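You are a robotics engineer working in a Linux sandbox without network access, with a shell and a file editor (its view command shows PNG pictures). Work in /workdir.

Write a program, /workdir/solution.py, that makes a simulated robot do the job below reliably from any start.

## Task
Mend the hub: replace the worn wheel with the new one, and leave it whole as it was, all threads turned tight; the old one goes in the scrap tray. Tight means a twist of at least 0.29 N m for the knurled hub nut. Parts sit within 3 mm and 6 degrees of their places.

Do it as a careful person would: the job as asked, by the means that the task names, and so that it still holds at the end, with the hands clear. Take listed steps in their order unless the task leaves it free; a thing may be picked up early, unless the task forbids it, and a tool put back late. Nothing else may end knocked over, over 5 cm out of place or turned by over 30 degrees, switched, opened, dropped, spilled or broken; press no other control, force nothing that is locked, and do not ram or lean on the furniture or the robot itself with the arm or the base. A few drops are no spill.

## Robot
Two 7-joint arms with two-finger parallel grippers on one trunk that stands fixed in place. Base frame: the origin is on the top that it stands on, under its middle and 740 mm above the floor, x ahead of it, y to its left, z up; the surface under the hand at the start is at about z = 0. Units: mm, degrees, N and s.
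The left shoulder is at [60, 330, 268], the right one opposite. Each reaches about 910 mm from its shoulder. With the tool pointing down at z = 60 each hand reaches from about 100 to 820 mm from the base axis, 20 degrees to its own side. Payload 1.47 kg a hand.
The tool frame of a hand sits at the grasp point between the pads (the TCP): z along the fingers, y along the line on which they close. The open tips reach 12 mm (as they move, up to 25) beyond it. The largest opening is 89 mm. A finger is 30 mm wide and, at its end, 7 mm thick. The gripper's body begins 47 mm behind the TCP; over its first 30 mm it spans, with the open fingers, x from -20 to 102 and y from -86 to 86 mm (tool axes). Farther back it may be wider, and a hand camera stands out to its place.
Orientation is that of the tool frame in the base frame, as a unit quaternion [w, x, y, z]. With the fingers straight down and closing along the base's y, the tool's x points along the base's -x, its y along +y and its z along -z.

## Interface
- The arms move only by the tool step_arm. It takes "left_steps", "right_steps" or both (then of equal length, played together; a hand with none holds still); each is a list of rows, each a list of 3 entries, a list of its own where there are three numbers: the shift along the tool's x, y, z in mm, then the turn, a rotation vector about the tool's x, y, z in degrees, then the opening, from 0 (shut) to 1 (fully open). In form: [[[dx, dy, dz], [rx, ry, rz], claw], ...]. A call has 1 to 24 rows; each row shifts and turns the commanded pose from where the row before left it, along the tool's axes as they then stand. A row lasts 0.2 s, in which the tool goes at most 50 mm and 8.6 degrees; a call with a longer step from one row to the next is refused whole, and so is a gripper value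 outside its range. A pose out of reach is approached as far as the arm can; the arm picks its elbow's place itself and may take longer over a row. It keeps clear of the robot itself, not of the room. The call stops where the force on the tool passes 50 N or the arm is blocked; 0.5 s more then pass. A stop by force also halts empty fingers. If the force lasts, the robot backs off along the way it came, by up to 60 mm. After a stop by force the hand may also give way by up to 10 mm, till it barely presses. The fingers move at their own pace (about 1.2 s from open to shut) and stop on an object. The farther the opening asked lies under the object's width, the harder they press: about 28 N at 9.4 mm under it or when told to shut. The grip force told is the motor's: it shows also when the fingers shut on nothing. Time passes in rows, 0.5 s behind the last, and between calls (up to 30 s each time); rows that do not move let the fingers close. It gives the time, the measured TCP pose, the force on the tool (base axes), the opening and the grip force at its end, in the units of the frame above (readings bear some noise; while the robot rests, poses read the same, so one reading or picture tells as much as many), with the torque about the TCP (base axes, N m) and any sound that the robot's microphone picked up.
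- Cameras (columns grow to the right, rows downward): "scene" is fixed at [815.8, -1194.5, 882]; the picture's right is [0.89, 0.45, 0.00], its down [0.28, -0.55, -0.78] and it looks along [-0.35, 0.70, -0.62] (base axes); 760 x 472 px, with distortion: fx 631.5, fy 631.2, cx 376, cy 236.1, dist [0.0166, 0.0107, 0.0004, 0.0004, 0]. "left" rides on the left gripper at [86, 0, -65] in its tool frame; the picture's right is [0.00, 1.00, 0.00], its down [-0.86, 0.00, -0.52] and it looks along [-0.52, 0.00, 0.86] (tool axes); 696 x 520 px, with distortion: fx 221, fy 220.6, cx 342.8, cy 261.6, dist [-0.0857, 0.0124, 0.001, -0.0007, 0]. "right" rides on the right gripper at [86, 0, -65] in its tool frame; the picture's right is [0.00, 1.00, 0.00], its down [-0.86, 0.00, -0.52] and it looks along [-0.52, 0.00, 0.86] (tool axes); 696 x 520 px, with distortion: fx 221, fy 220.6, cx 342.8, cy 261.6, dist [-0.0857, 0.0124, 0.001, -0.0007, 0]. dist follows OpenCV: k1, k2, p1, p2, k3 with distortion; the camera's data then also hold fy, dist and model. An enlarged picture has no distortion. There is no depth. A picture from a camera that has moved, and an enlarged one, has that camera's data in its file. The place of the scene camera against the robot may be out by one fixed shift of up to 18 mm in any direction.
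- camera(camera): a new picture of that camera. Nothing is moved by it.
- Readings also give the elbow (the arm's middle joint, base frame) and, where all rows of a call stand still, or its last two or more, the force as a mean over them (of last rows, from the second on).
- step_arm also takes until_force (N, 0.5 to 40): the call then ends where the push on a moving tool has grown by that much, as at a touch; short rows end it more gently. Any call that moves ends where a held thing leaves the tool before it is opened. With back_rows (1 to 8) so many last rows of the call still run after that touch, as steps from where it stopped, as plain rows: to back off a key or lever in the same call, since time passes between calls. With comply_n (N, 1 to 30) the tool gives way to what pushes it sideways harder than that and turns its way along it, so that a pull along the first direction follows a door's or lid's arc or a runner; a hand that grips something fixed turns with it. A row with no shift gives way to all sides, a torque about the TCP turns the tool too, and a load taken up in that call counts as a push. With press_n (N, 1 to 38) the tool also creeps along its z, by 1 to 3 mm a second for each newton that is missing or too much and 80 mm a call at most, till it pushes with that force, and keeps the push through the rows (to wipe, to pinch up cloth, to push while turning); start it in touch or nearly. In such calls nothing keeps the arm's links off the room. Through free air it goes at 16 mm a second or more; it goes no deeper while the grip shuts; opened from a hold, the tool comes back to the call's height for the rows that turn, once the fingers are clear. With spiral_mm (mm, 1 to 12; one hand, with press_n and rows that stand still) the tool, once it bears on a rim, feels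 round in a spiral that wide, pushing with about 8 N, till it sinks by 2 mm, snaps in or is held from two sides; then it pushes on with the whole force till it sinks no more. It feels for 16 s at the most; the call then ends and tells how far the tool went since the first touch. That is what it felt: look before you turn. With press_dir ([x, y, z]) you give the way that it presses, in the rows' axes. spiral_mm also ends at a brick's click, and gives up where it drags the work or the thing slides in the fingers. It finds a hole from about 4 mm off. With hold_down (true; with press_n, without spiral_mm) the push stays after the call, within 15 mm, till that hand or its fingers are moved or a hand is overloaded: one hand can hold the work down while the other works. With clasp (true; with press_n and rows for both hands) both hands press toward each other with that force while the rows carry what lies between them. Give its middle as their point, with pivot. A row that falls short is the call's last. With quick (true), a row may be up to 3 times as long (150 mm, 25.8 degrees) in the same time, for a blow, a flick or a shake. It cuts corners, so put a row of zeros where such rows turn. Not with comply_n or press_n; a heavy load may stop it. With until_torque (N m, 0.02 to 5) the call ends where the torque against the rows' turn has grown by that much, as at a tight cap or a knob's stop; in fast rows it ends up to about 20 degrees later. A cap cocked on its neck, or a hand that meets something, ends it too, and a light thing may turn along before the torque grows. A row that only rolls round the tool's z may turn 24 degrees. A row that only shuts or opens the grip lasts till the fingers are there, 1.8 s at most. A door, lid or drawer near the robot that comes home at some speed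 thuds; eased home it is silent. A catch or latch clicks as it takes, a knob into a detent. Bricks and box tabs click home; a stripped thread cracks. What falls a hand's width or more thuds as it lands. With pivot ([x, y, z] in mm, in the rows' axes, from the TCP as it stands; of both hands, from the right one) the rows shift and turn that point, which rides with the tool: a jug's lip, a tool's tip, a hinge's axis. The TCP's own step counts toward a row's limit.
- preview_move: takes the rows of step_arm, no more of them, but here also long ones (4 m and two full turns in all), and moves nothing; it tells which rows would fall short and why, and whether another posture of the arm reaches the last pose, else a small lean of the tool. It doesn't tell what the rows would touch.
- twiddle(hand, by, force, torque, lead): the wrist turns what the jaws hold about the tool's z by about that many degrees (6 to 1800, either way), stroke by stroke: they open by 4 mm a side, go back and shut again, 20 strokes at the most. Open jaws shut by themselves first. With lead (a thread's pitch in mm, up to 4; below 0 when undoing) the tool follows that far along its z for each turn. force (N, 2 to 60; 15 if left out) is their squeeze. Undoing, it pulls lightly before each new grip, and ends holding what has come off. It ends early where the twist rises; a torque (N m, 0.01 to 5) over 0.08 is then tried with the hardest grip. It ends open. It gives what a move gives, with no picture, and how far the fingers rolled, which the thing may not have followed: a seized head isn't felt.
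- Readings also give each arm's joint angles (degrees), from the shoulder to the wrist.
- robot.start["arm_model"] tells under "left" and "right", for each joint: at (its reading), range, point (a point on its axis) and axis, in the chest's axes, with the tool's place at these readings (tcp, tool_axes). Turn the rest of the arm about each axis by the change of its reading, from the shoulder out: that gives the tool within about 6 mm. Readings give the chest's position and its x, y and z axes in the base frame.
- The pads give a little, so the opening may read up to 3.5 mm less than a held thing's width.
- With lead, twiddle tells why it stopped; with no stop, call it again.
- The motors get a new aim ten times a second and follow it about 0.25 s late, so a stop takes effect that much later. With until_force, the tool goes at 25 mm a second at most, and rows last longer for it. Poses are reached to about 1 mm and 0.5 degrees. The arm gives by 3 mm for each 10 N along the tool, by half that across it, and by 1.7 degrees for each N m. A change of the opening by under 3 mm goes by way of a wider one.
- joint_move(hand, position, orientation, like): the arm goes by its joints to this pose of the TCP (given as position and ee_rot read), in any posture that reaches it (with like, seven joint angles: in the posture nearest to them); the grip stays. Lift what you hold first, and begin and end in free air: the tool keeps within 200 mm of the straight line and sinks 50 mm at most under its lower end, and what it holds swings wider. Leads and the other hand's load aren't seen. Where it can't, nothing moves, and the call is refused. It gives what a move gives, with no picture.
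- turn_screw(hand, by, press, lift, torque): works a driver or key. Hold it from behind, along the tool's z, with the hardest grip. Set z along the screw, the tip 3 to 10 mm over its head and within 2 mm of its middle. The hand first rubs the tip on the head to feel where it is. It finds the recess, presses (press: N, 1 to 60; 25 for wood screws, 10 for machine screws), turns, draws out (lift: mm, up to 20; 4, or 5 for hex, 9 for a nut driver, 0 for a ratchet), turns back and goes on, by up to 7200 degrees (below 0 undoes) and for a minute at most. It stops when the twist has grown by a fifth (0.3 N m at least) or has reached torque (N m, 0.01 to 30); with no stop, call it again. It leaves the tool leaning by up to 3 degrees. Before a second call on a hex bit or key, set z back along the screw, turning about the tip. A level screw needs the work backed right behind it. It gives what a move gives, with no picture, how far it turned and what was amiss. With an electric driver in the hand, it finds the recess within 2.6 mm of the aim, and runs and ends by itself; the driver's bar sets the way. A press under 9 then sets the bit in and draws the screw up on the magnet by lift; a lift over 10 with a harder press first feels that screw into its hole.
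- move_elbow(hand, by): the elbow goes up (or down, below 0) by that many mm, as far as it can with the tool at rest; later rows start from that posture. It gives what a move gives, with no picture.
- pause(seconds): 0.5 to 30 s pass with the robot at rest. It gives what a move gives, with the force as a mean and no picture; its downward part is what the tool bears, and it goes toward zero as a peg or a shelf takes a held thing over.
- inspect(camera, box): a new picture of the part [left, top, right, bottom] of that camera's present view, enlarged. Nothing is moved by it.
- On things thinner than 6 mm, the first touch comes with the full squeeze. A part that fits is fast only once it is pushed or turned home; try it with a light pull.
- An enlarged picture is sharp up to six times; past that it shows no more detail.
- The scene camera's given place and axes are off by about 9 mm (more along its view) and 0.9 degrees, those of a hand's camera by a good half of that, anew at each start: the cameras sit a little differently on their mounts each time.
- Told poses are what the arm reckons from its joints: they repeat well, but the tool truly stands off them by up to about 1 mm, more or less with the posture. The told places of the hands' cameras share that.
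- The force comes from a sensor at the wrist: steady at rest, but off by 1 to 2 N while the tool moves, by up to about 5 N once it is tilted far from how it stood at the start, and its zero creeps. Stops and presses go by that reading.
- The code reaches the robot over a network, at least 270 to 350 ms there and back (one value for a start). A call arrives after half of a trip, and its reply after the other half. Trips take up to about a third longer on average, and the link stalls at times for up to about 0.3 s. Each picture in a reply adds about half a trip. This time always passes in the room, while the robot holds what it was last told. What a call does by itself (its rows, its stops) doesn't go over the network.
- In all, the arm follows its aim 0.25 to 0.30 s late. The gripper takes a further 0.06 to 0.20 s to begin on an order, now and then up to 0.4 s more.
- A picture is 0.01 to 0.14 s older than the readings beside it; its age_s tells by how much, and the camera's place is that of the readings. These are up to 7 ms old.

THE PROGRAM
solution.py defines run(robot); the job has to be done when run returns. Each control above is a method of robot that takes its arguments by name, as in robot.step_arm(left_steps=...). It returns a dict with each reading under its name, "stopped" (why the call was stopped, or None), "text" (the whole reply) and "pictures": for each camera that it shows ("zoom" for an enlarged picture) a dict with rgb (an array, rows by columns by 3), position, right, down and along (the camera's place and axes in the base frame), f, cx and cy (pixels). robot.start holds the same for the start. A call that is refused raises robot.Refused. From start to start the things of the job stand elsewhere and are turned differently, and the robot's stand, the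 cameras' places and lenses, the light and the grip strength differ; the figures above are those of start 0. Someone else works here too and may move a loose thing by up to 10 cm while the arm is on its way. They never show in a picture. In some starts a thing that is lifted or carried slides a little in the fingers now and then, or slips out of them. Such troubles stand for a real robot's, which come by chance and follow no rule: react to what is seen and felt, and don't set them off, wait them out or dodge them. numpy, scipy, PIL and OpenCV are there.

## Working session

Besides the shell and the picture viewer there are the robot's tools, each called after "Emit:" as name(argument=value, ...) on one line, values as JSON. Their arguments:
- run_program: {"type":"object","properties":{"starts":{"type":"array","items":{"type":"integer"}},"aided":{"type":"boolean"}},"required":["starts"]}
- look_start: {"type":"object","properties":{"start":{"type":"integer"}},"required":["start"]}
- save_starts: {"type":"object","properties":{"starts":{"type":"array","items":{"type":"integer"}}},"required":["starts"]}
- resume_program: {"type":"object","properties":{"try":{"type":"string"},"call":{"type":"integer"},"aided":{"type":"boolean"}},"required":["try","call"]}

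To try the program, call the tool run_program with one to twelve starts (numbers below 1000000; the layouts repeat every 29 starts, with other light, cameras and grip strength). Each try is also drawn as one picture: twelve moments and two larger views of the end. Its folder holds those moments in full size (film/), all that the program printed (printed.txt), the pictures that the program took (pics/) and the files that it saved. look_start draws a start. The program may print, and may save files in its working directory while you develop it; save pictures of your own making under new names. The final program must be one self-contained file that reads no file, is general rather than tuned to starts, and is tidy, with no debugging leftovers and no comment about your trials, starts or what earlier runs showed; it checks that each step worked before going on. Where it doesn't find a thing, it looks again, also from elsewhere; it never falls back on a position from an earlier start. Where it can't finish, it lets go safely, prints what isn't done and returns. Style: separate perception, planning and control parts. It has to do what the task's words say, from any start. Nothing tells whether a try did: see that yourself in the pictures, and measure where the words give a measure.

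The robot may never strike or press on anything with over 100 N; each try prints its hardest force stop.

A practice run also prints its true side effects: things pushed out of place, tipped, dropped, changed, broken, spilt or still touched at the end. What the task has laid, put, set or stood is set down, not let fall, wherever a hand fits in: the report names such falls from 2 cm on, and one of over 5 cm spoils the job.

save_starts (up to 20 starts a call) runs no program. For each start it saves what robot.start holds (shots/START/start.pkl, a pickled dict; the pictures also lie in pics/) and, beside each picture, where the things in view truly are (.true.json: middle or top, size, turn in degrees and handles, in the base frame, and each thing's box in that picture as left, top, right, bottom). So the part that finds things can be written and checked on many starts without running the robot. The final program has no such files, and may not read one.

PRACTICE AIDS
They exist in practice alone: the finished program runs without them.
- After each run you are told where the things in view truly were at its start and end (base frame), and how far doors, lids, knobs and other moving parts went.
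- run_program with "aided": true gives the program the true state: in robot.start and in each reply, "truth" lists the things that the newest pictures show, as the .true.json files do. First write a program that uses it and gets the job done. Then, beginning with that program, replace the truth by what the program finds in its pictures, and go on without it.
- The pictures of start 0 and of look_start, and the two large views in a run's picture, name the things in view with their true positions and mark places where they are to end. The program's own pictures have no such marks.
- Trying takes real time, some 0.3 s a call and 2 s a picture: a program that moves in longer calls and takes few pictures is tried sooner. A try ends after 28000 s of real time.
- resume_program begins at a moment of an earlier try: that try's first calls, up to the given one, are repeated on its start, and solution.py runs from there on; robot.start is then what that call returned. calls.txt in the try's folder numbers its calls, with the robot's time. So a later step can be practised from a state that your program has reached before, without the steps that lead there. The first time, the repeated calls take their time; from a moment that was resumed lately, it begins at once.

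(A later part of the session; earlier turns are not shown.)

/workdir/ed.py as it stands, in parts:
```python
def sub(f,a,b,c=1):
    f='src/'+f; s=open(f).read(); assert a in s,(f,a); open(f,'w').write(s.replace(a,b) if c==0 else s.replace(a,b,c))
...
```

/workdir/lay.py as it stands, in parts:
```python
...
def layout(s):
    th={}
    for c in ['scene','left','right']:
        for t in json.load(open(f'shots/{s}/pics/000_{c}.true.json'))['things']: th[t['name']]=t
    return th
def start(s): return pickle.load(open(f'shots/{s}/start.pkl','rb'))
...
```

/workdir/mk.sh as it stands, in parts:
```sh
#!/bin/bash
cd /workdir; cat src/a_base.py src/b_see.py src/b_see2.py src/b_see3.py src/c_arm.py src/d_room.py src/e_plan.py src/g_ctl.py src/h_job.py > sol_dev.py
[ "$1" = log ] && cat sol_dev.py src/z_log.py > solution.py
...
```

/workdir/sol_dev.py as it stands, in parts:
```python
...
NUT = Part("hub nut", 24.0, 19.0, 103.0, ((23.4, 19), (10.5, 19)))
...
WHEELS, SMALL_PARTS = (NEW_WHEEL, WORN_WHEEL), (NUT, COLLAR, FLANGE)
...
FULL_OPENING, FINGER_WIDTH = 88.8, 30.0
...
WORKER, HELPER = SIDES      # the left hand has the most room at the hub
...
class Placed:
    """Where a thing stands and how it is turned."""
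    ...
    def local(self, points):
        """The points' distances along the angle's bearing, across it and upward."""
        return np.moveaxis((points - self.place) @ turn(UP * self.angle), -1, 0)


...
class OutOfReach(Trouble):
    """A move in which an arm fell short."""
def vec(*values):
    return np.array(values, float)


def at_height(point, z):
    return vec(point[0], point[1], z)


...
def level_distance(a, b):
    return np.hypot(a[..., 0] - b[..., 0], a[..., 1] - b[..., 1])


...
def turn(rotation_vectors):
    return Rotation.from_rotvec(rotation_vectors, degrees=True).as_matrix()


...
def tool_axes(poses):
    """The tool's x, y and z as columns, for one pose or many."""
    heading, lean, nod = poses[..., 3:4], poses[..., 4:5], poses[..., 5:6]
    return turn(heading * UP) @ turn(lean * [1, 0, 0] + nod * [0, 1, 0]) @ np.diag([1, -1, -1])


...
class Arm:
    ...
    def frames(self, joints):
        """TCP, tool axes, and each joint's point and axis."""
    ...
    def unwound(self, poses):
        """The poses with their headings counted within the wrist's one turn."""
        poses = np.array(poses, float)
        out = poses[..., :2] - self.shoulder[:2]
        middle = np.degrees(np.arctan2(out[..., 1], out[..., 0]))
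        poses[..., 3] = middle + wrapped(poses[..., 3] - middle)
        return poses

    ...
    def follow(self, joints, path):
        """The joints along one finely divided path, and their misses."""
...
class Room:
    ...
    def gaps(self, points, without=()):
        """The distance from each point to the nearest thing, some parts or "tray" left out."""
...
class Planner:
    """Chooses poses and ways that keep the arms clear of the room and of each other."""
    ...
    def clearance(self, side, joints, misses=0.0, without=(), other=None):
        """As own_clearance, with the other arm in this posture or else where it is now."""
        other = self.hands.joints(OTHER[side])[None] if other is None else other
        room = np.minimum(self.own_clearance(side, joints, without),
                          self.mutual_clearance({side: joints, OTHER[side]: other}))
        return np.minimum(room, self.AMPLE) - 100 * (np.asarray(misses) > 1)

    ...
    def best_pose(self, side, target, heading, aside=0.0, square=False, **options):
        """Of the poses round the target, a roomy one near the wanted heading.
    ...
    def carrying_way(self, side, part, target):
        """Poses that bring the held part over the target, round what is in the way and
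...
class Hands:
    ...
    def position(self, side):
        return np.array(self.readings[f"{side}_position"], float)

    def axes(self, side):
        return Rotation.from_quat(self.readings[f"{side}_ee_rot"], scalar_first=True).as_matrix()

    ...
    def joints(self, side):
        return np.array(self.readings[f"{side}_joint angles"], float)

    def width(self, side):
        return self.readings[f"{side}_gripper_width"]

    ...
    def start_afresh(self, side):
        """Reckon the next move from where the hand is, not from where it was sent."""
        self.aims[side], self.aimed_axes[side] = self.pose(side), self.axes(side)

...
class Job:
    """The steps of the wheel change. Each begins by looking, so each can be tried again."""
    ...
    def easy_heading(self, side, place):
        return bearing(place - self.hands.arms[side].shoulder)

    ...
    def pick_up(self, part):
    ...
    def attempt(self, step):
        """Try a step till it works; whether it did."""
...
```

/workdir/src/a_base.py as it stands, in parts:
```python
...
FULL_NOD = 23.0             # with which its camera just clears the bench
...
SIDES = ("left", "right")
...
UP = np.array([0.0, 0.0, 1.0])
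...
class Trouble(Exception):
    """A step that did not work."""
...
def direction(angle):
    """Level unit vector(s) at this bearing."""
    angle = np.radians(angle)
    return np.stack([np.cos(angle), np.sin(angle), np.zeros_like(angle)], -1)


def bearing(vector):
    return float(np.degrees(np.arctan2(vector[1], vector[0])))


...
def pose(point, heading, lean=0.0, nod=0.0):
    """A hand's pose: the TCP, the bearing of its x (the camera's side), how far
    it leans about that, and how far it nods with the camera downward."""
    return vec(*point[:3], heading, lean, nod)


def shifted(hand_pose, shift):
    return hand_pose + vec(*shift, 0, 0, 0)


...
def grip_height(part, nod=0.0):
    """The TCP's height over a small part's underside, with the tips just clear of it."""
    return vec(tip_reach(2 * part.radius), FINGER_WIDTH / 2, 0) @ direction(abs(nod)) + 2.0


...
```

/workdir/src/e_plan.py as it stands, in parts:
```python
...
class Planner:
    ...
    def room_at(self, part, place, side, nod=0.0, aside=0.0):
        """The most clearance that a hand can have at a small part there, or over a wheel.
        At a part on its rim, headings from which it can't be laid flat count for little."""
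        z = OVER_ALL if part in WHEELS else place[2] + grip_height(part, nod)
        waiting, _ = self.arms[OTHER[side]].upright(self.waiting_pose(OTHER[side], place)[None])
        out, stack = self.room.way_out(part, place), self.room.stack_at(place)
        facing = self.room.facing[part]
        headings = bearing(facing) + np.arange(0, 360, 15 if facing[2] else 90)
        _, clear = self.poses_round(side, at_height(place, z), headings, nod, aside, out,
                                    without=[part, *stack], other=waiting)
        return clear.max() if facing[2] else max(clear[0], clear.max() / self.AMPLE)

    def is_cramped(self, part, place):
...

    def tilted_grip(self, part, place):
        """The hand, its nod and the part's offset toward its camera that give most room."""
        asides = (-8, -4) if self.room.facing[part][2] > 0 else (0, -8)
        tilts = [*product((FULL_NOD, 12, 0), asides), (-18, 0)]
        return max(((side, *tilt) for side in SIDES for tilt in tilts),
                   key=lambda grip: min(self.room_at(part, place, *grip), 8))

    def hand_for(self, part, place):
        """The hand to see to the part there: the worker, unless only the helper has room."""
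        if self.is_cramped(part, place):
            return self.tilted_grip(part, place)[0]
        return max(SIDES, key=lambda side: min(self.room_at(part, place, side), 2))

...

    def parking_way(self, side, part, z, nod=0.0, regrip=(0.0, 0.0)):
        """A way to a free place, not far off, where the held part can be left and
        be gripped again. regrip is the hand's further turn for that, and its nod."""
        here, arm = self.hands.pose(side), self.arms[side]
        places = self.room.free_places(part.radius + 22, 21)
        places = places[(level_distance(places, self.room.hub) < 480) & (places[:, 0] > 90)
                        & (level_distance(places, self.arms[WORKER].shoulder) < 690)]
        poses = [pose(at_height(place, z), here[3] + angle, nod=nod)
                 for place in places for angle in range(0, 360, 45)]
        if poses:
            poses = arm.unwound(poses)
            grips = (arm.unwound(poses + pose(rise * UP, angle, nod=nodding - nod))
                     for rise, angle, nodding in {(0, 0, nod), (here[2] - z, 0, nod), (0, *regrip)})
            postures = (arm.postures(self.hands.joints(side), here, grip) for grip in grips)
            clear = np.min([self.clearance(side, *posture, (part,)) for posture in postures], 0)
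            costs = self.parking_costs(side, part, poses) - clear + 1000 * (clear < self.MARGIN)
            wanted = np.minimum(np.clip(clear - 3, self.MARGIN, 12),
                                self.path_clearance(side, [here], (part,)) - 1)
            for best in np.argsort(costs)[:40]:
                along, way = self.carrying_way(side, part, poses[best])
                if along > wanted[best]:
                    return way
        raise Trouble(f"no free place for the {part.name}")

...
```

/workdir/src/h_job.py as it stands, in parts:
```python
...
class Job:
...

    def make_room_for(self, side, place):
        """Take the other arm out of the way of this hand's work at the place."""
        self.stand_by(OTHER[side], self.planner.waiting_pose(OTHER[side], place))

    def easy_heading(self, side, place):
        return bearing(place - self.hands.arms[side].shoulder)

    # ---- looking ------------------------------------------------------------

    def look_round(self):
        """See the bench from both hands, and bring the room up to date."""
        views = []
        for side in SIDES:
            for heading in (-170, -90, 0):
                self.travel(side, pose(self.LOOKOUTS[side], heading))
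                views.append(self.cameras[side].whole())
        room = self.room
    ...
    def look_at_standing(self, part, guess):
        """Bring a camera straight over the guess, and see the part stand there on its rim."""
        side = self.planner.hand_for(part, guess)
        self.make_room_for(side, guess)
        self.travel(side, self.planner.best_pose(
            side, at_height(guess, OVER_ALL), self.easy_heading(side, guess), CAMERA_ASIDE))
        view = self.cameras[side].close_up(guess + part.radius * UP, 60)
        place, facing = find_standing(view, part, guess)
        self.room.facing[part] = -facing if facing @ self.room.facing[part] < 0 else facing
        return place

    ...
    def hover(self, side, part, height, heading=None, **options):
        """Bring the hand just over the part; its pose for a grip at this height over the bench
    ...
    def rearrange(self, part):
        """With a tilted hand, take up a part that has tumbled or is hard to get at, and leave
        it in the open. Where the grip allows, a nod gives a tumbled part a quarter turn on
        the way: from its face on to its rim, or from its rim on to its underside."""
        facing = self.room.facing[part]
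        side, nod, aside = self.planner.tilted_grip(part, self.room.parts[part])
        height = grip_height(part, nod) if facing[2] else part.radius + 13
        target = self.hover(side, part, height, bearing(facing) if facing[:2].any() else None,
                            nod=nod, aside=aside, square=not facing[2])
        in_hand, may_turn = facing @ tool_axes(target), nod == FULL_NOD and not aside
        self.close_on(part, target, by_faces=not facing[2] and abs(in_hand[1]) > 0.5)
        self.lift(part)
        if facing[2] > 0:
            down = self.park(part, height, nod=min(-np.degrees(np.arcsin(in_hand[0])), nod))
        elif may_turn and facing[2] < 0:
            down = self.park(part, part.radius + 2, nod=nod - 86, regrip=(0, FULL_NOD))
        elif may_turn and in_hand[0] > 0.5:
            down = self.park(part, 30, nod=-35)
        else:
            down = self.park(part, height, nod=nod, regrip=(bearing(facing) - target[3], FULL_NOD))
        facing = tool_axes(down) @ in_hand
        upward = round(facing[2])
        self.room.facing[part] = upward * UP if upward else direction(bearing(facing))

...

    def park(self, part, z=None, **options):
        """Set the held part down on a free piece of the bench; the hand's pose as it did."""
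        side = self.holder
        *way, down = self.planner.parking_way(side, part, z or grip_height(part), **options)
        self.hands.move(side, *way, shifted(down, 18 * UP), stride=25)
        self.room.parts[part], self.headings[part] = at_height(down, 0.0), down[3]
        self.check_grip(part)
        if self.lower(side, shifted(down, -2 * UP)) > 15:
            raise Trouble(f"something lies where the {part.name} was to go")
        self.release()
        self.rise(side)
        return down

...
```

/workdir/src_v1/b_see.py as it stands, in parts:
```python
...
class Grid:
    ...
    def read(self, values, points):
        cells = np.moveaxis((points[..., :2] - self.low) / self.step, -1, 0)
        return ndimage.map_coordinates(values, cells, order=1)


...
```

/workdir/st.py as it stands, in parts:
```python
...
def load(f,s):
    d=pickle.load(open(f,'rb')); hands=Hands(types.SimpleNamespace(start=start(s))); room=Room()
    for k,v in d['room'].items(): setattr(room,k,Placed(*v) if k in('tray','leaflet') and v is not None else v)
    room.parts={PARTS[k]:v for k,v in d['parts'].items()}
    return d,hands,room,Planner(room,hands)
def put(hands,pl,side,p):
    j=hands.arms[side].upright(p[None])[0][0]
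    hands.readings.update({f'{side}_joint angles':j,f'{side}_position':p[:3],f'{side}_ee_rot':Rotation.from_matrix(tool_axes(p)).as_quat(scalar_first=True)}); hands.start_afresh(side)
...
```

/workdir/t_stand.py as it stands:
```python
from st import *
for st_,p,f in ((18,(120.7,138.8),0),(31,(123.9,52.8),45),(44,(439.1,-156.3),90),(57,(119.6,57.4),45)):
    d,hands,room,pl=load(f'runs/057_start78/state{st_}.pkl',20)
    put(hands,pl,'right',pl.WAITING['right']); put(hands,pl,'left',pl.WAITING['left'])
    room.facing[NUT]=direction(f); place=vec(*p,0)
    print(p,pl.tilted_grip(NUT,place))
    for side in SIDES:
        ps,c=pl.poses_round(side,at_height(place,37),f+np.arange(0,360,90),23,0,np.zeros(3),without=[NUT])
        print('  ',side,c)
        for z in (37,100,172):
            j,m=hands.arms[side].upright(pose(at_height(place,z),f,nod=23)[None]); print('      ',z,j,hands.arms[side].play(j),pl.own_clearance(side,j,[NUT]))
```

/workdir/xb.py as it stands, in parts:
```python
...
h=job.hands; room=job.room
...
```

```bash
cd /workdir && cat > e1.py <<'EOF'
from ed import *
sub('e_plan.py','''        At a part on its rim, headings from which it can't be laid flat count for little."""
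''','''        At a part on its rim, all but the one grip that can lay it flat count for little."""
''')
sub('e_plan.py','''        return clear.max() if facing[2] else max(clear[0], clear.max() / self.AMPLE)
''','''        if not facing[2]:
            clear[int(nod == FULL_NOD and not aside):] /= self.AMPLE
        return clear.max()
''')
sub('e_plan.py','''    def tilted_grip(self, part, place):
        """The hand, its nod and the part's offset toward its camera that give most room."""
        asides = (-8, -4) if self.room.facing[part][2] > 0 else (0, -8)
        tilts = [*product((FULL_NOD, 12, 0), asides), (-18, 0)]
        return max(((side, *tilt) for side in SIDES for tilt in tilts),
                   key=lambda grip: min(self.room_at(part, place, *grip), 8))
''','''    def tilted_grips(self, part, place):
        """Each hand, the better one first, with the nod and the part's
        offset toward its camera that give it most room."""
        asides = (-8, -4) if self.room.facing[part][2] > 0 else (0, -8)
        tilts = [*product((FULL_NOD, 12, 0), asides), (-18, 0)]

        def lack(grip):
            return max(8 - self.room_at(part, place, *grip), 0)

        return sorted((min(((side, *tilt) for tilt in tilts), key=lack) for side in SIDES), key=lack)
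''')
sub('e_plan.py','self.tilted_grip(part, place)[0]','self.tilted_grips(part, place)[0][0]')
sub('e_plan.py','''    def parking_way(self, side, part, z, nod=0.0, regrip=(0.0, 0.0)):
        """A way to a free place, not far off, where the held part can be left and
        be gripped again. regrip is the hand's further turn for that, and its nod."""
''','''    def parking_way(self, side, part, z, nod=0.0, regrip=(0.0, 0.0), ahead=0.0):
        """A way to a free place, not far off, where the held part can be left and be gripped
        again. regrip is the hand's further turn for that, and its nod; ahead is how far the
        part comes to lie from the TCP along the hand's heading."""
''')
sub('e_plan.py','''            poses = arm.unwound(poses)
            grips = (arm.unwound(poses + pose(rise * UP, angle, nod=nodding - nod))
                     for rise, angle, nodding in {(0, 0, nod), (here[2] - z, 0, nod), (0, *regrip)})
''','''            again = arm.unwound(poses + pose(np.zeros(3), regrip[0], nod=regrip[1] - nod))
            poses = arm.unwound([shifted(at, -ahead * direction(at[3])) for at in poses])
            grips = [poses, poses + pose((here[2] - z) * UP, 0), again]
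''')
sub('h_job.py','''        side, nod, aside = self.planner.tilted_grip(part, self.room.parts[part])
        height = grip_height(part, nod) if facing[2] else part.radius + 13
        target = self.hover(side, part, height, bearing(facing) if facing[:2].any() else None,
                            nod=nod, aside=aside, square=not facing[2])
''','''        heading = bearing(facing) if facing[:2].any() else None
        for side, nod, aside in self.planner.tilted_grips(part, self.room.parts[part]):
            height = grip_height(part, nod) if facing[2] else part.radius + 13
            with suppress(Trouble):
                target = self.hover(side, part, height, heading,
                                    nod=nod, aside=aside, square=not facing[2])
                break
            self.rise(side)
        else:
            raise Trouble(f"neither hand gets at the {part.name}")
''')
sub('h_job.py','''            down = self.park(part, part.radius + 2, nod=nod - 86, regrip=(0, FULL_NOD))
''','''            down = self.park(part, part.radius + 2, nod=nod - 86, regrip=(0, FULL_NOD),
                             ahead=height - part.height / 2)
''')
EOF
python3 e1.py; ./mk.sh; sed -i 's/tilted_grip(/tilted_grips(/' t_stand.py;  python3 t_stand.py | grep -v "^   "; grep -n "def parking_way" -A28 src/e_plan.py; grep -n "def shifted" -A4 src/a_base.py; grep -n "def pose" -A6 src/a_base.py; grep -ln tilted_grip *.py
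```

```text
(120.7, 138.8) [('right', 23.0, 0), ('left', 12, 0)]
(123.9, 52.8) [('left', 23.0, 0), ('right', -18, 0)]
(439.1, -156.3) [('left', 12, 0), ('right', 12, 0)]
(119.6, 57.4) [('left', 23.0, 0), ('right', 12, 0)]
185:    def parking_way(self, side, part, z, nod=0.0, regrip=(0.0, 0.0), ahead=0.0):
186-        """A way to a free place, not far off, where the held part can be left and be gripped
187-        again. regrip is the hand's further turn for that, and its nod; ahead is how far the
188-        part comes to lie from the TCP along the hand's heading."""
189-        here, arm = self.hands.pose(side), self.arms[side]
190-        places = self.room.free_places(part.radius + 22, 21)
191-        places = places[(level_distance(places, self.room.hub) < 480) & (places[:, 0] > 90)
192-                        & (level_distance(places, self.arms[WORKER].shoulder) < 690)]
193-        poses = [pose(at_height(place, z), here[3] + angle, nod=nod)
194-                 for place in places for angle in range(0, 360, 45)]
195-        if poses:
196-            again = arm.unwound(poses + pose(np.zeros(3), regrip[0], nod=regrip[1] - nod))
197-            poses = arm.unwound([shifted(at, -ahead * direction(at[3])) for at in poses])
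198-            grips = [poses, poses + pose((here[2] - z) * UP, 0), again]
199-            postures = (arm.postures(self.hands.joints(side), here, grip) for grip in grips)
200-            clear = np.min([self.clearance(side, *posture, (part,)) for posture in postures], 0)
201-            costs = self.parking_costs(side, part, poses) - clear + 1000 * (clear < self.MARGIN)
202-            wanted = np.minimum(np.clip(clear - 3, self.MARGIN, 12),
203-                                self.path_clearance(side, [here], (part,)) - 1)
204-            for best in np.argsort(costs)[:40]:
205-                along, way = self.carrying_way(side, part, poses[best])
206-                if along > wanted[best]:
207-                    return way
208-        raise Trouble(f"no free place for the {part.name}")
209-
210-    def clasp_clearances(self, stations, swivel, without):
211-        """The clearances and joints along many ways at once, each a column of stations.
212-        The elbows' swivel is that at the end of the way, from where the joints are traced back."""
213-        pairs = np.array([[clasp_poses(station, 3.0) for station in row] for row in stations])
131:def shifted(hand_pose, shift):
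132-    return hand_pose + vec(*shift, 0, 0, 0)
133-
134-
135-def raised_to(hand_pose, z):
125:def pose(point, heading, lean=0.0, nod=0.0):
126-    """A hand's pose: the TCP, the bearing of its x (the camera's side), how far
127-    it leans about that, and how far it nods with the camera downward."""
128-    return vec(*point[:3], heading, lean, nod)
129-
130-
131-def shifted(hand_pose, shift):
e1.py
sol_dev.py
solution.py
t_dbg.py
t_mc2.py
t_stand.py
xa.py
```

```bash
cd /workdir && cat > e1.py <<'EOF'
from ed import *
sub('h_job.py','''    def park(self, part, z=None, **options):''','''    def park(self, part, z=None, ahead=0.0, **options):''')
sub('h_job.py','''        *way, down = self.planner.parking_way(side, part, z or grip_height(part), **options)
''','''        *way, down = self.planner.parking_way(side, part, z or grip_height(part), ahead, **options)
''')
sub('h_job.py','''        self.room.parts[part], self.headings[part] = at_height(down, 0.0), down[3]
''','''        self.room.parts[part] = at_height(down, 0.0) + ahead * direction(down[3])
        self.headings[part] = down[3]
''')
sub('e_plan.py','''    def parking_way(self, side, part, z, nod=0.0, regrip=(0.0, 0.0), ahead=0.0):
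        """A way to a free place, not far off, where the held part can be left and be gripped
        again. regrip is the hand's further turn for that, and its nod; ahead is how far the
        part comes to lie from the TCP along the hand's heading."""
''','''    def parking_way(self, side, part, z, ahead, nod=0.0, regrip=(0.0, 0.0)):
        """A way to a free place, not far off, where the held part can be left, that far ahead of
        the TCP, and be gripped again. regrip is the hand's further turn for that, and its nod."""
''')
EOF
python3 e1.py; ./mk.sh; cat t_mc2.py; cat lay.py | head -30; nproc; grep -n "def find_standing" -A32 src/b_see3.py; grep -n "def find_part" -A26 src/b_see*.py
```

```text
from st import *
import glob,re,sys
from multiprocessing import Pool
runs={}
for d in sorted(glob.glob('runs/04[3489]_start*')):
    s=int(d.split('start')[1]); runs[s%29]=d
def state(d):
    L=open(d+'/log.txt').read(); i=L.index('== put_on outer'); n=max(int(x) for x in re.findall(r'^(\d+) ',L[:i],re.M))
    fs=sorted((int(re.findall(r'state(\d+)',f)[0]),f) for f in glob.glob(d+'/state*.pkl'))
    return [f for k,f in fs if k>=n][0]
def best(pl,part,place,nod,aside,h):
    out=-99
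    for side in SIDES:
        poses=np.array([pose(at_height(place,h)-aside*direction(a),a,nod=nod) for a in np.arange(0,360,15.)])
        j,m=pl.arms[side].upright(poses); c=(pl.own_clearance(side,j,[part])-100*(m>1)).max()
        out=max(out,c)
        if out>2: break
    return out
def one(lay):
    try: f=state(runs[lay])
    except Exception as e: return lay,None
    d,hands,room,pl=load(f,lay); rng=np.random.default_rng(lay); yaw=layout(lay)['worn wheel']['yaw']; res=[]
    for part in (FLANGE,COLLAR,NUT):
        p0=room.parts[part]; k=0
        while k<50:
            p=p0+rng.uniform(35,100)*direction(rng.uniform(0,360))
            a,b,_=Placed(room.hub,yaw).local(p)
            if np.hypot(max(abs(a)-55,0),max(abs(b)-55,0))<part.radius+3: continue
            hub=room.hub; room.hub=None; g=room.gaps(p,(part,*WHEELS)); room.hub=hub
            if g<part.radius-2: continue
            k+=1
            if room.gaps(p,(part,))>75: res.append((1,1,1)); continue
            room.parts[part]=p; side=pl.hand_for(part,p); other=HELPER if side==WORKER else WORKER
            put(hands,pl,other,pl.waiting_pose(other,p))
            cr=pl.is_cramped(part,p); _,nod,aside=pl.tilted_grip(part,p) if cr else (0,0,0); out=room.way_out(part,p)
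            try:
                t=pl.best_pose(side,p+grip_height(part,nod)*UP,bearing(out),aside=aside,without=(part,),nod=nod); near=shifted(t,out)
                put(hands,pl,side,raised_to(near,OVER_ALL)); c=pl.path_clearance(side,[near,t],(part,))
            except Trouble: c=-99
            res.append((not cr,c>0,c>-5))
            if c<0: print(lay,part.name,p,side,nod,aside,'c %.1f'%c,'turn %.0f'%wrapped(t[3]-bearing(out)),out,'hub %.0f'%level_distance(p,room.hub),'rest %.0f'%level_distance(p,room.rest),'leaf',room.leaflet.local(p)[:2],flush=True)
        room.parts[part]=room.seat_of(part)
    return lay,np.mean(res,0)
R=Pool(2).map(one,eval(sys.argv[1]),1)
print(100*(1-np.mean([r for l,r in R if r is not None],0)))
import json,pickle,numpy as np
def layout(s):
    th={}
    for c in ['scene','left','right']:
        for t in json.load(open(f'shots/{s}/pics/000_{c}.true.json'))['things']: th[t['name']]=t
    return th
def start(s): return pickle.load(open(f'shots/{s}/start.pkl','rb'))
def pic(f):
    import cv2
    d=json.load(open(f[:-4]+'.json')); d['rgb']=cv2.imread(f)[...,::-1]; return d
if __name__=='__main__':
  for s in range(33):
    th=layout(s); d=start(s)
    g=lambda n:(tuple(int(x) for x in th[n]['centre'][:2])+(int(th[n]['yaw']),)) if n in th else None
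    print(s,'hub',g('worn wheel'),'new',g('new wheel') and g('new wheel')[:2],'tray',g('scrap tray'),'leaf',g('leaflet'),[ (n[:5],g(n)[:2]) for n in th if n not in('worn wheel','new wheel','scrap tray','leaflet','scrap','wheel rest','outer flange','keyed collar','knurled hub nut')],np.round(d['left_position']).astype(int),np.round(d['right_position']).astype(int))
2
src/b_see2.py:105:def find_part(view, part, guess, reach):
src/b_see2.py-106-    """Where the part lies or leans near the guess, and the way that its top faces.
src/b_see2.py-107-    Only the nut can lie face down: the others are alike on both sides."""
src/b_see2.py-108-    (place, share), facing = fit_rings(view, part.rings, guess, reach), UP
src/b_see2.py-109-    if part is NUT:
src/b_see2.py-110-        fit = fit_rings(view, NUT_UNDERSIDE, guess, reach)
src/b_see2.py-111-        boss, plain = ring_strengths(view, (NUT_UNDERSIDE[1], (13.5, 19)), fit[0], 0.4).mean(1)
src/b_see2.py-112-        if boss - plain > 0.2:
src/b_see2.py-113-            (place, share), facing = fit, -UP
src/b_see2.py-114-    if part in SMALL_PARTS and share < 0.75 and has_colour_of(view, part, place):
src/b_see2.py-115-        centre, axes = fit_lean(view, part.rings, place)
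src/b_see2.py-116-        leaning_share = sharp_share(view, part.rings, centre, axes)
src/b_see2.py-117-        if axes[2, 2] < 1 and leaning_share > 0.75:
src/b_see2.py-118-            place, share, facing = centre, leaning_share, axes[:, 2]
src/b_see2.py-119-    lowest = place[2] - part.radius * np.hypot(*facing[:2])
src/b_see2.py-120-    if (share < (0.35 if part in WHEELS else 0.55) or abs(lowest - guess[2]) > 9
src/b_see2.py-121-            or not has_colour_of(view, part, place)):
src/b_see2.py-122-        raise Trouble(f"the {part.name} isn't seen where it should be")
src/b_see2.py-123-    return place, facing
src/b_see2.py-124-
src/b_see2.py-125-
src/b_see2.py-126-def likely_places(views, part, grid, floors, count):
src/b_see2.py-127-    """Places where the views seem to show the part, the likeliest first.
src/b_see2.py-128-    Each floor is a height, and the places of the grid at which it can lie that high."""
src/b_see2.py-129-    places = []
src/b_see2.py-130-    radii = [radius for radius, _ in part.rings[:2]]
src/b_see2.py-131-    for z, possible in floors:
```

```bash
cd /workdir && cat > t_sim.py <<'EOF'
from st import *
import sol_dev,glob,re,sys,time,io,contextlib
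from multiprocessing import Pool
runs={}
for d in sorted(glob.glob('runs/04[3489]_start*')):
    s=int(d.split('start')[1]); runs[s%29]=d
def state(d,tag='== put_on hub'):
    L=open(d+'/log.txt').read(); i=L.index(tag); n=max(int(x) for x in re.findall(r'^(\d+) ',L[:i],re.M))
    fs=sorted((int(re.findall(r'state(\d+)',f)[0]),f) for f in glob.glob(d+'/state*.pkl'))
    return [f for k,f in fs if k>=n][0]
class FH(Hands):
    def setj(s,side,j):
        p,a,_,_=s.arms[side].frames(j[None])
        s.readings.update({f'{side}_joint angles':j,f'{side}_position':p[0],f'{side}_ee_rot':Rotation.from_matrix(a[0]).as_quat(scalar_first=True)})
    def watch(s,side,J):
        pl=s.job.planner; c=pl.clearance(side,J,0,(s.job.part,*SMALL_PARTS)).min()
        if c<s.job.worst[0]: s.job.worst=(round(float(c),1),sys._getframe(2).f_code.co_name,sys._getframe(3).f_code.co_name)
    def play(s,paths,**o):
        for side,path in paths.items():
            J,m=s.arms[side].follow(s.joints(side),path)
            if m.max()>2: raise OutOfReach('reach')
            s.watch(side,J); s.setj(side,J[-1]); s.aims[side],s.aimed_axes[side]=path[-1],tool_axes(path[-1])
            s.readings[f'{side}_gripper_width']=s.claws[side]*FULL_OPENING
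        return False
    def swing(s,side,j):
        s.watch(side,np.linspace(s.joints(side),j,12)); s.setj(side,j); s.start_afresh(side)
class Cam:
    def __init__(s,h,side): s.h,s.side=h,side
    def close_up(s,*a): return types.SimpleNamespace(position=s.h.position(s.side)+vec(1,1,60))
class FJ(Job):
    def __init__(s,hands,room):
        s.hands,s.room=hands,room; s.planner=Planner(room,hands); s.cameras={k:Cam(hands,k) for k in SIDES}; hands.job=s
        s.sighting_error={p:0 for p in SMALL_PARTS}; s.headings={}; s.holder=WORKER; s.span=None; s.carried=None; s.failures=0; s.worst=(99,); s.n=0; s.att=None
    def sight(s,side,part,guess,reach=15):
        s.room.facing[part]=s.face; return s.place.copy(),s.cameras[side].close_up()
    def search(s,part):
        for _ in range(2): yield (s.look_at if s.face[2] else s.look_at_standing), s.place
    def check_grip(s,part): pass
    def close_on(s,part,target,by_faces=False):
        Job.close_on(s,part,target,by_faces); A=s.hands.axes(s.holder); s.n+=1
        s.att=((s.place+UP*(part.height/2 if s.face[2] else part.radius)-s.hands.position(s.holder))@A, s.face@A)
    def release(s):
        Job.release(s); s.drop()
    def drop(s):
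        if s.att is None: return
        A=s.hands.axes(s.holder); s.place=at_height(s.hands.position(s.holder)+A@s.att[0],0); f=A@s.att[1]
        s.face=np.sign(f[2])*UP if abs(f[2])>0.35 else direction(bearing(f)); s.att=None
        if s.part is not NUT and s.face[2]: s.face=UP
    def let_go(s): Job.let_go(s); s.drop()
    def goal(s):
        part=s.part; s.pick_up(part)
        if s.holder!=WORKER: s.park(part); s.pick_up(part)
        side=s.holder
        over=s.planner.best_pose(side,at_height(s.room.hub,s.hands.aims[side][2]),s.easy_heading(side,s.room.hub))
        clear,way=s.planner.carrying_way(side,part,over)
        if clear<0: raise Trouble('no clear way to hub')
def one(a):
    lay,k,mode=a; rng=np.random.default_rng([lay,k]); part=NUT if mode!='flat' else SMALL_PARTS[k%3]
    try: f=state(runs[lay],'== put_on '+part.name)
    except Exception as e: return None
    d,_,room,_=load(f,lay); hands=FH(types.SimpleNamespace(start=start(lay))); job=FJ(hands,room); job.part=part
    for side in SIDES: put(hands,job.planner,side,job.planner.WAITING[side])
    p0=room.parts[part]; yaw=layout(lay)['worn wheel']['yaw']
    while True:
        p=p0+(room.hub-p0)*rng.uniform(0,1)+rng.uniform(0,110)*direction(rng.uniform(0,360))
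        a,b,_=Placed(room.hub,yaw).local(p)
        if np.hypot(max(abs(a)-55,0),max(abs(b)-55,0))<part.radius+3: continue
        hub=room.hub; room.hub=None; g=room.gaps(p,(part,*WHEELS)); room.hub=hub
        if g>part.radius-2 and min(level_distance(p,vec(60,y)) for y in (330,-330))>85: break
    job.place=p; job.face=UP if mode=='flat' else direction(rng.uniform(0,360)); room.parts[part]=p; f0=bearing(job.face)
    sign=rng.choice([-1,1]); sol_dev.find_standing=lambda v,pt,g:(job.place.copy(),job.face*sign)
    out=io.StringIO(); t=time.time()
    with contextlib.redirect_stdout(out): ok=job.attempt(job.goal)
    msgs=Counter(out.getvalue().replace('Trouble: ','').split('\n')[:-1])
    if not ok or job.worst[0]<-6 or job.n>7 or '-v' in sys.argv: print(lay,k,part.name,p[:2],int(f0),ok,'grips',job.n,job.worst,job.place[:2],job.face,dict(msgs),'%.0fs'%(time.time()-t),flush=True)
    return ok,job.n
if __name__=='__main__':
    R=[r for r in Pool(2).map(one,[(l,k,sys.argv[3]) for l in eval(sys.argv[1]) for k in eval(sys.argv[2])],1) if r]
    print(len(R),np.mean(R,0)*[100,1])
EOF
export OMP_NUM_THREADS=1 OPENBLAS_NUM_THREADS=1; time python3 t_sim.py "range(29)" "range(1)" stand
```

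```text
5 0 hub nut [ 396.4 -165.8] 147 False grips 3 (-2.7, 'open_to', 'grip') [123. 179.] [1.  0.3 0. ] {"the hub nut isn't to be found.": 8} 27s
28 0 hub nut [227.9 -31.6] -44 True grips 10 (5.4, 'travel', 'stand_by') [154.7   7.2] [0. 0. 1.] {'no free place for the hub nut.': 3} 35s
24 0 hub nut [ 379.  -174.2] 29 False grips 10 (7.5, 'move', 'close_on') [403.6 -94.1] [-0. -0. -1.] {'no free place for the hub nut.': 8} 59s
27 [92.6  4.3]
real	2m3.693s
user	3m48.940s
sys	0m7.897s
```

```bash
cd /workdir && export OMP_NUM_THREADS=1 OPENBLAS_NUM_THREADS=1; time python3 t_sim.py "range(29)" "range(1,4)" stand
```

```text
8 2 hub nut [377.8 -56. ] 2 False grips 0 (25.0, 'travel', 'look_at_standing') [377.8 -56. ] [1. 0. 0.] {'neither hand gets at the hub nut.': 8} 5s
5 3 hub nut [ 420.5 -167.2] 74 False grips 18 (4.4, 'move', 'lower') [ 424.6 -135.4] [-0. -0. -1.] {'no free place for the hub nut.': 8} 72s
10 1 hub nut [387.4  44.7] -83 False grips 0 (25.0, 'travel', 'look_at_standing') [387.4  44.7] [ 0.1 -1.   0. ] {'neither hand gets at the hub nut.': 8} 5s
12 1 hub nut [202.7 -38.6] -121 True grips 8 (-2.6, 'open_to', 'grip') [229.3  84.9] [0. 0. 1.] {'no free place for the hub nut.': 2} 20s
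15 3 hub nut [ 449.1 -154.6] -33 True grips 8 (6.1, 'move', 'lower') [192.1 104.2] [0. 0. 1.] {'no free place for the hub nut.': 1} 13s
18 2 hub nut [228.7 -19.3] -15 False grips 0 (25.0, 'travel', 'look_at_standing') [228.7 -19.3] [ 1.  -0.3  0. ] {'neither hand gets at the hub nut.': 8} 7s
20 3 hub nut [401.2 -91.5] 143 False grips 4 (4.9, 'open_to', 'release') [102. 137.] [0.9 0.3 0. ] {'no free place for the hub nut.': 1, "the hub nut isn't to be found.": 7} 27s
24 3 hub nut [373.3 -45.4] 58 False grips 4 (5.6, 'open_to', 'rise') [228. 284.] [ 0.3 -0.9  0. ] {'no free place for the hub nut.': 1, "the hub nut isn't to be found.": 7} 24s
24 1 hub nut [ 345.7 -108.2] 128 False grips 10 (11.3, 'open_to', 'grip') [360.  -68.3] [-0. -0. -1.] {'no free place for the hub nut.': 8} 53s
28 2 hub nut [ 234.7 -150. ] 179 False grips 0 (25.0, 'travel', 'look_at_standing') [ 234.7 -150. ] [-1.  0.  0.] {'neither hand gets at the hub nut.': 8} 5s
28 3 hub nut [ 236.7 -133.9] 171 False grips 0 (25.0, 'travel', 'look_at_standing') [ 236.7 -133.9] [-1.   0.2  0. ] {'neither hand gets at the hub nut.': 8} 5s
81 [88.9  3.9]
real	4m37.988s
user	8m59.110s
sys	0m9.461s
```

```bash
cd /workdir && export OMP_NUM_THREADS=1 OPENBLAS_NUM_THREADS=1; time python3 t_sim.py "range(29)" "range(9)" flat
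```

```text
7 8 outer flange [394.1 257.6] 0 False grips 0 (7.4, 'travel', 'stand_by') [394.1 257.6] [0. 0. 1.] {'neither hand gets at the outer flange.': 8} 21s
246 [99.6  1.1]
real	1m35.701s
user	3m2.167s
sys	0m6.166s
```

```bash
cd /workdir && cat > e1.py <<'EOF'
from ed import *
sub('h_job.py','''    # ---- looking ------------------------------------------------------------
''','''    def tilted_grips(self, part, place):
        """Both hands' grips on the part; after repeated failures the lesser one has a turn."""
        grips = self.planner.tilted_grips(part, place)
        return grips[::-1] if self.failures // 2 % 2 else grips

    # ---- looking ------------------------------------------------------------
''')
sub('h_job.py','''        side = self.planner.hand_for(part, guess)
        self.make_room_for(side, guess)
''','''        side = self.tilted_grips(part, guess)[0][0]
        self.make_room_for(side, guess)
''')
sub('h_job.py','in self.planner.tilted_grips(part, self.room.parts[part]):','in self.tilted_grips(part, self.room.parts[part]):')
sub('e_plan.py','''        return sorted((min(((side, *tilt) for tilt in tilts), key=lack) for side in SIDES), key=lack)
''','''        grips = [min(((side, *tilt) for tilt in tilts), key=lack) for side in SIDES]
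        return sorted(grips, key=lack)
''')
EOF
python3 e1.py; ./mk.sh; export OMP_NUM_THREADS=1 OPENBLAS_NUM_THREADS=1; python3 t_sim.py "[5,20,24]" "range(4)" stand; ./mk.sh log
```

```text
5 3 hub nut [ 420.5 -167.2] 74 True grips 10 (3.5, 'open_to', 'release') [ 511.  -173.3] [0. 0. 1.] {'no free place for the hub nut.': 2} 22s
24 0 hub nut [ 379.  -174.2] 29 True grips 8 (7.5, 'move', 'close_on') [ 439.9 -209.9] [0. 0. 1.] {'no free place for the hub nut.': 2} 18s
20 3 hub nut [401.2 -91.5] 143 False grips 4 (4.9, 'open_to', 'release') [102. 137.] [0.9 0.3 0. ] {'no free place for the hub nut.': 1, "the hub nut isn't to be found.": 7} 29s
24 3 hub nut [373.3 -45.4] 58 False grips 4 (5.6, 'open_to', 'rise') [228. 284.] [ 0.3 -0.9  0. ] {'no free place for the hub nut.': 1, "the hub nut isn't to be found.": 7} 31s
12 [83.3  4.9]
```

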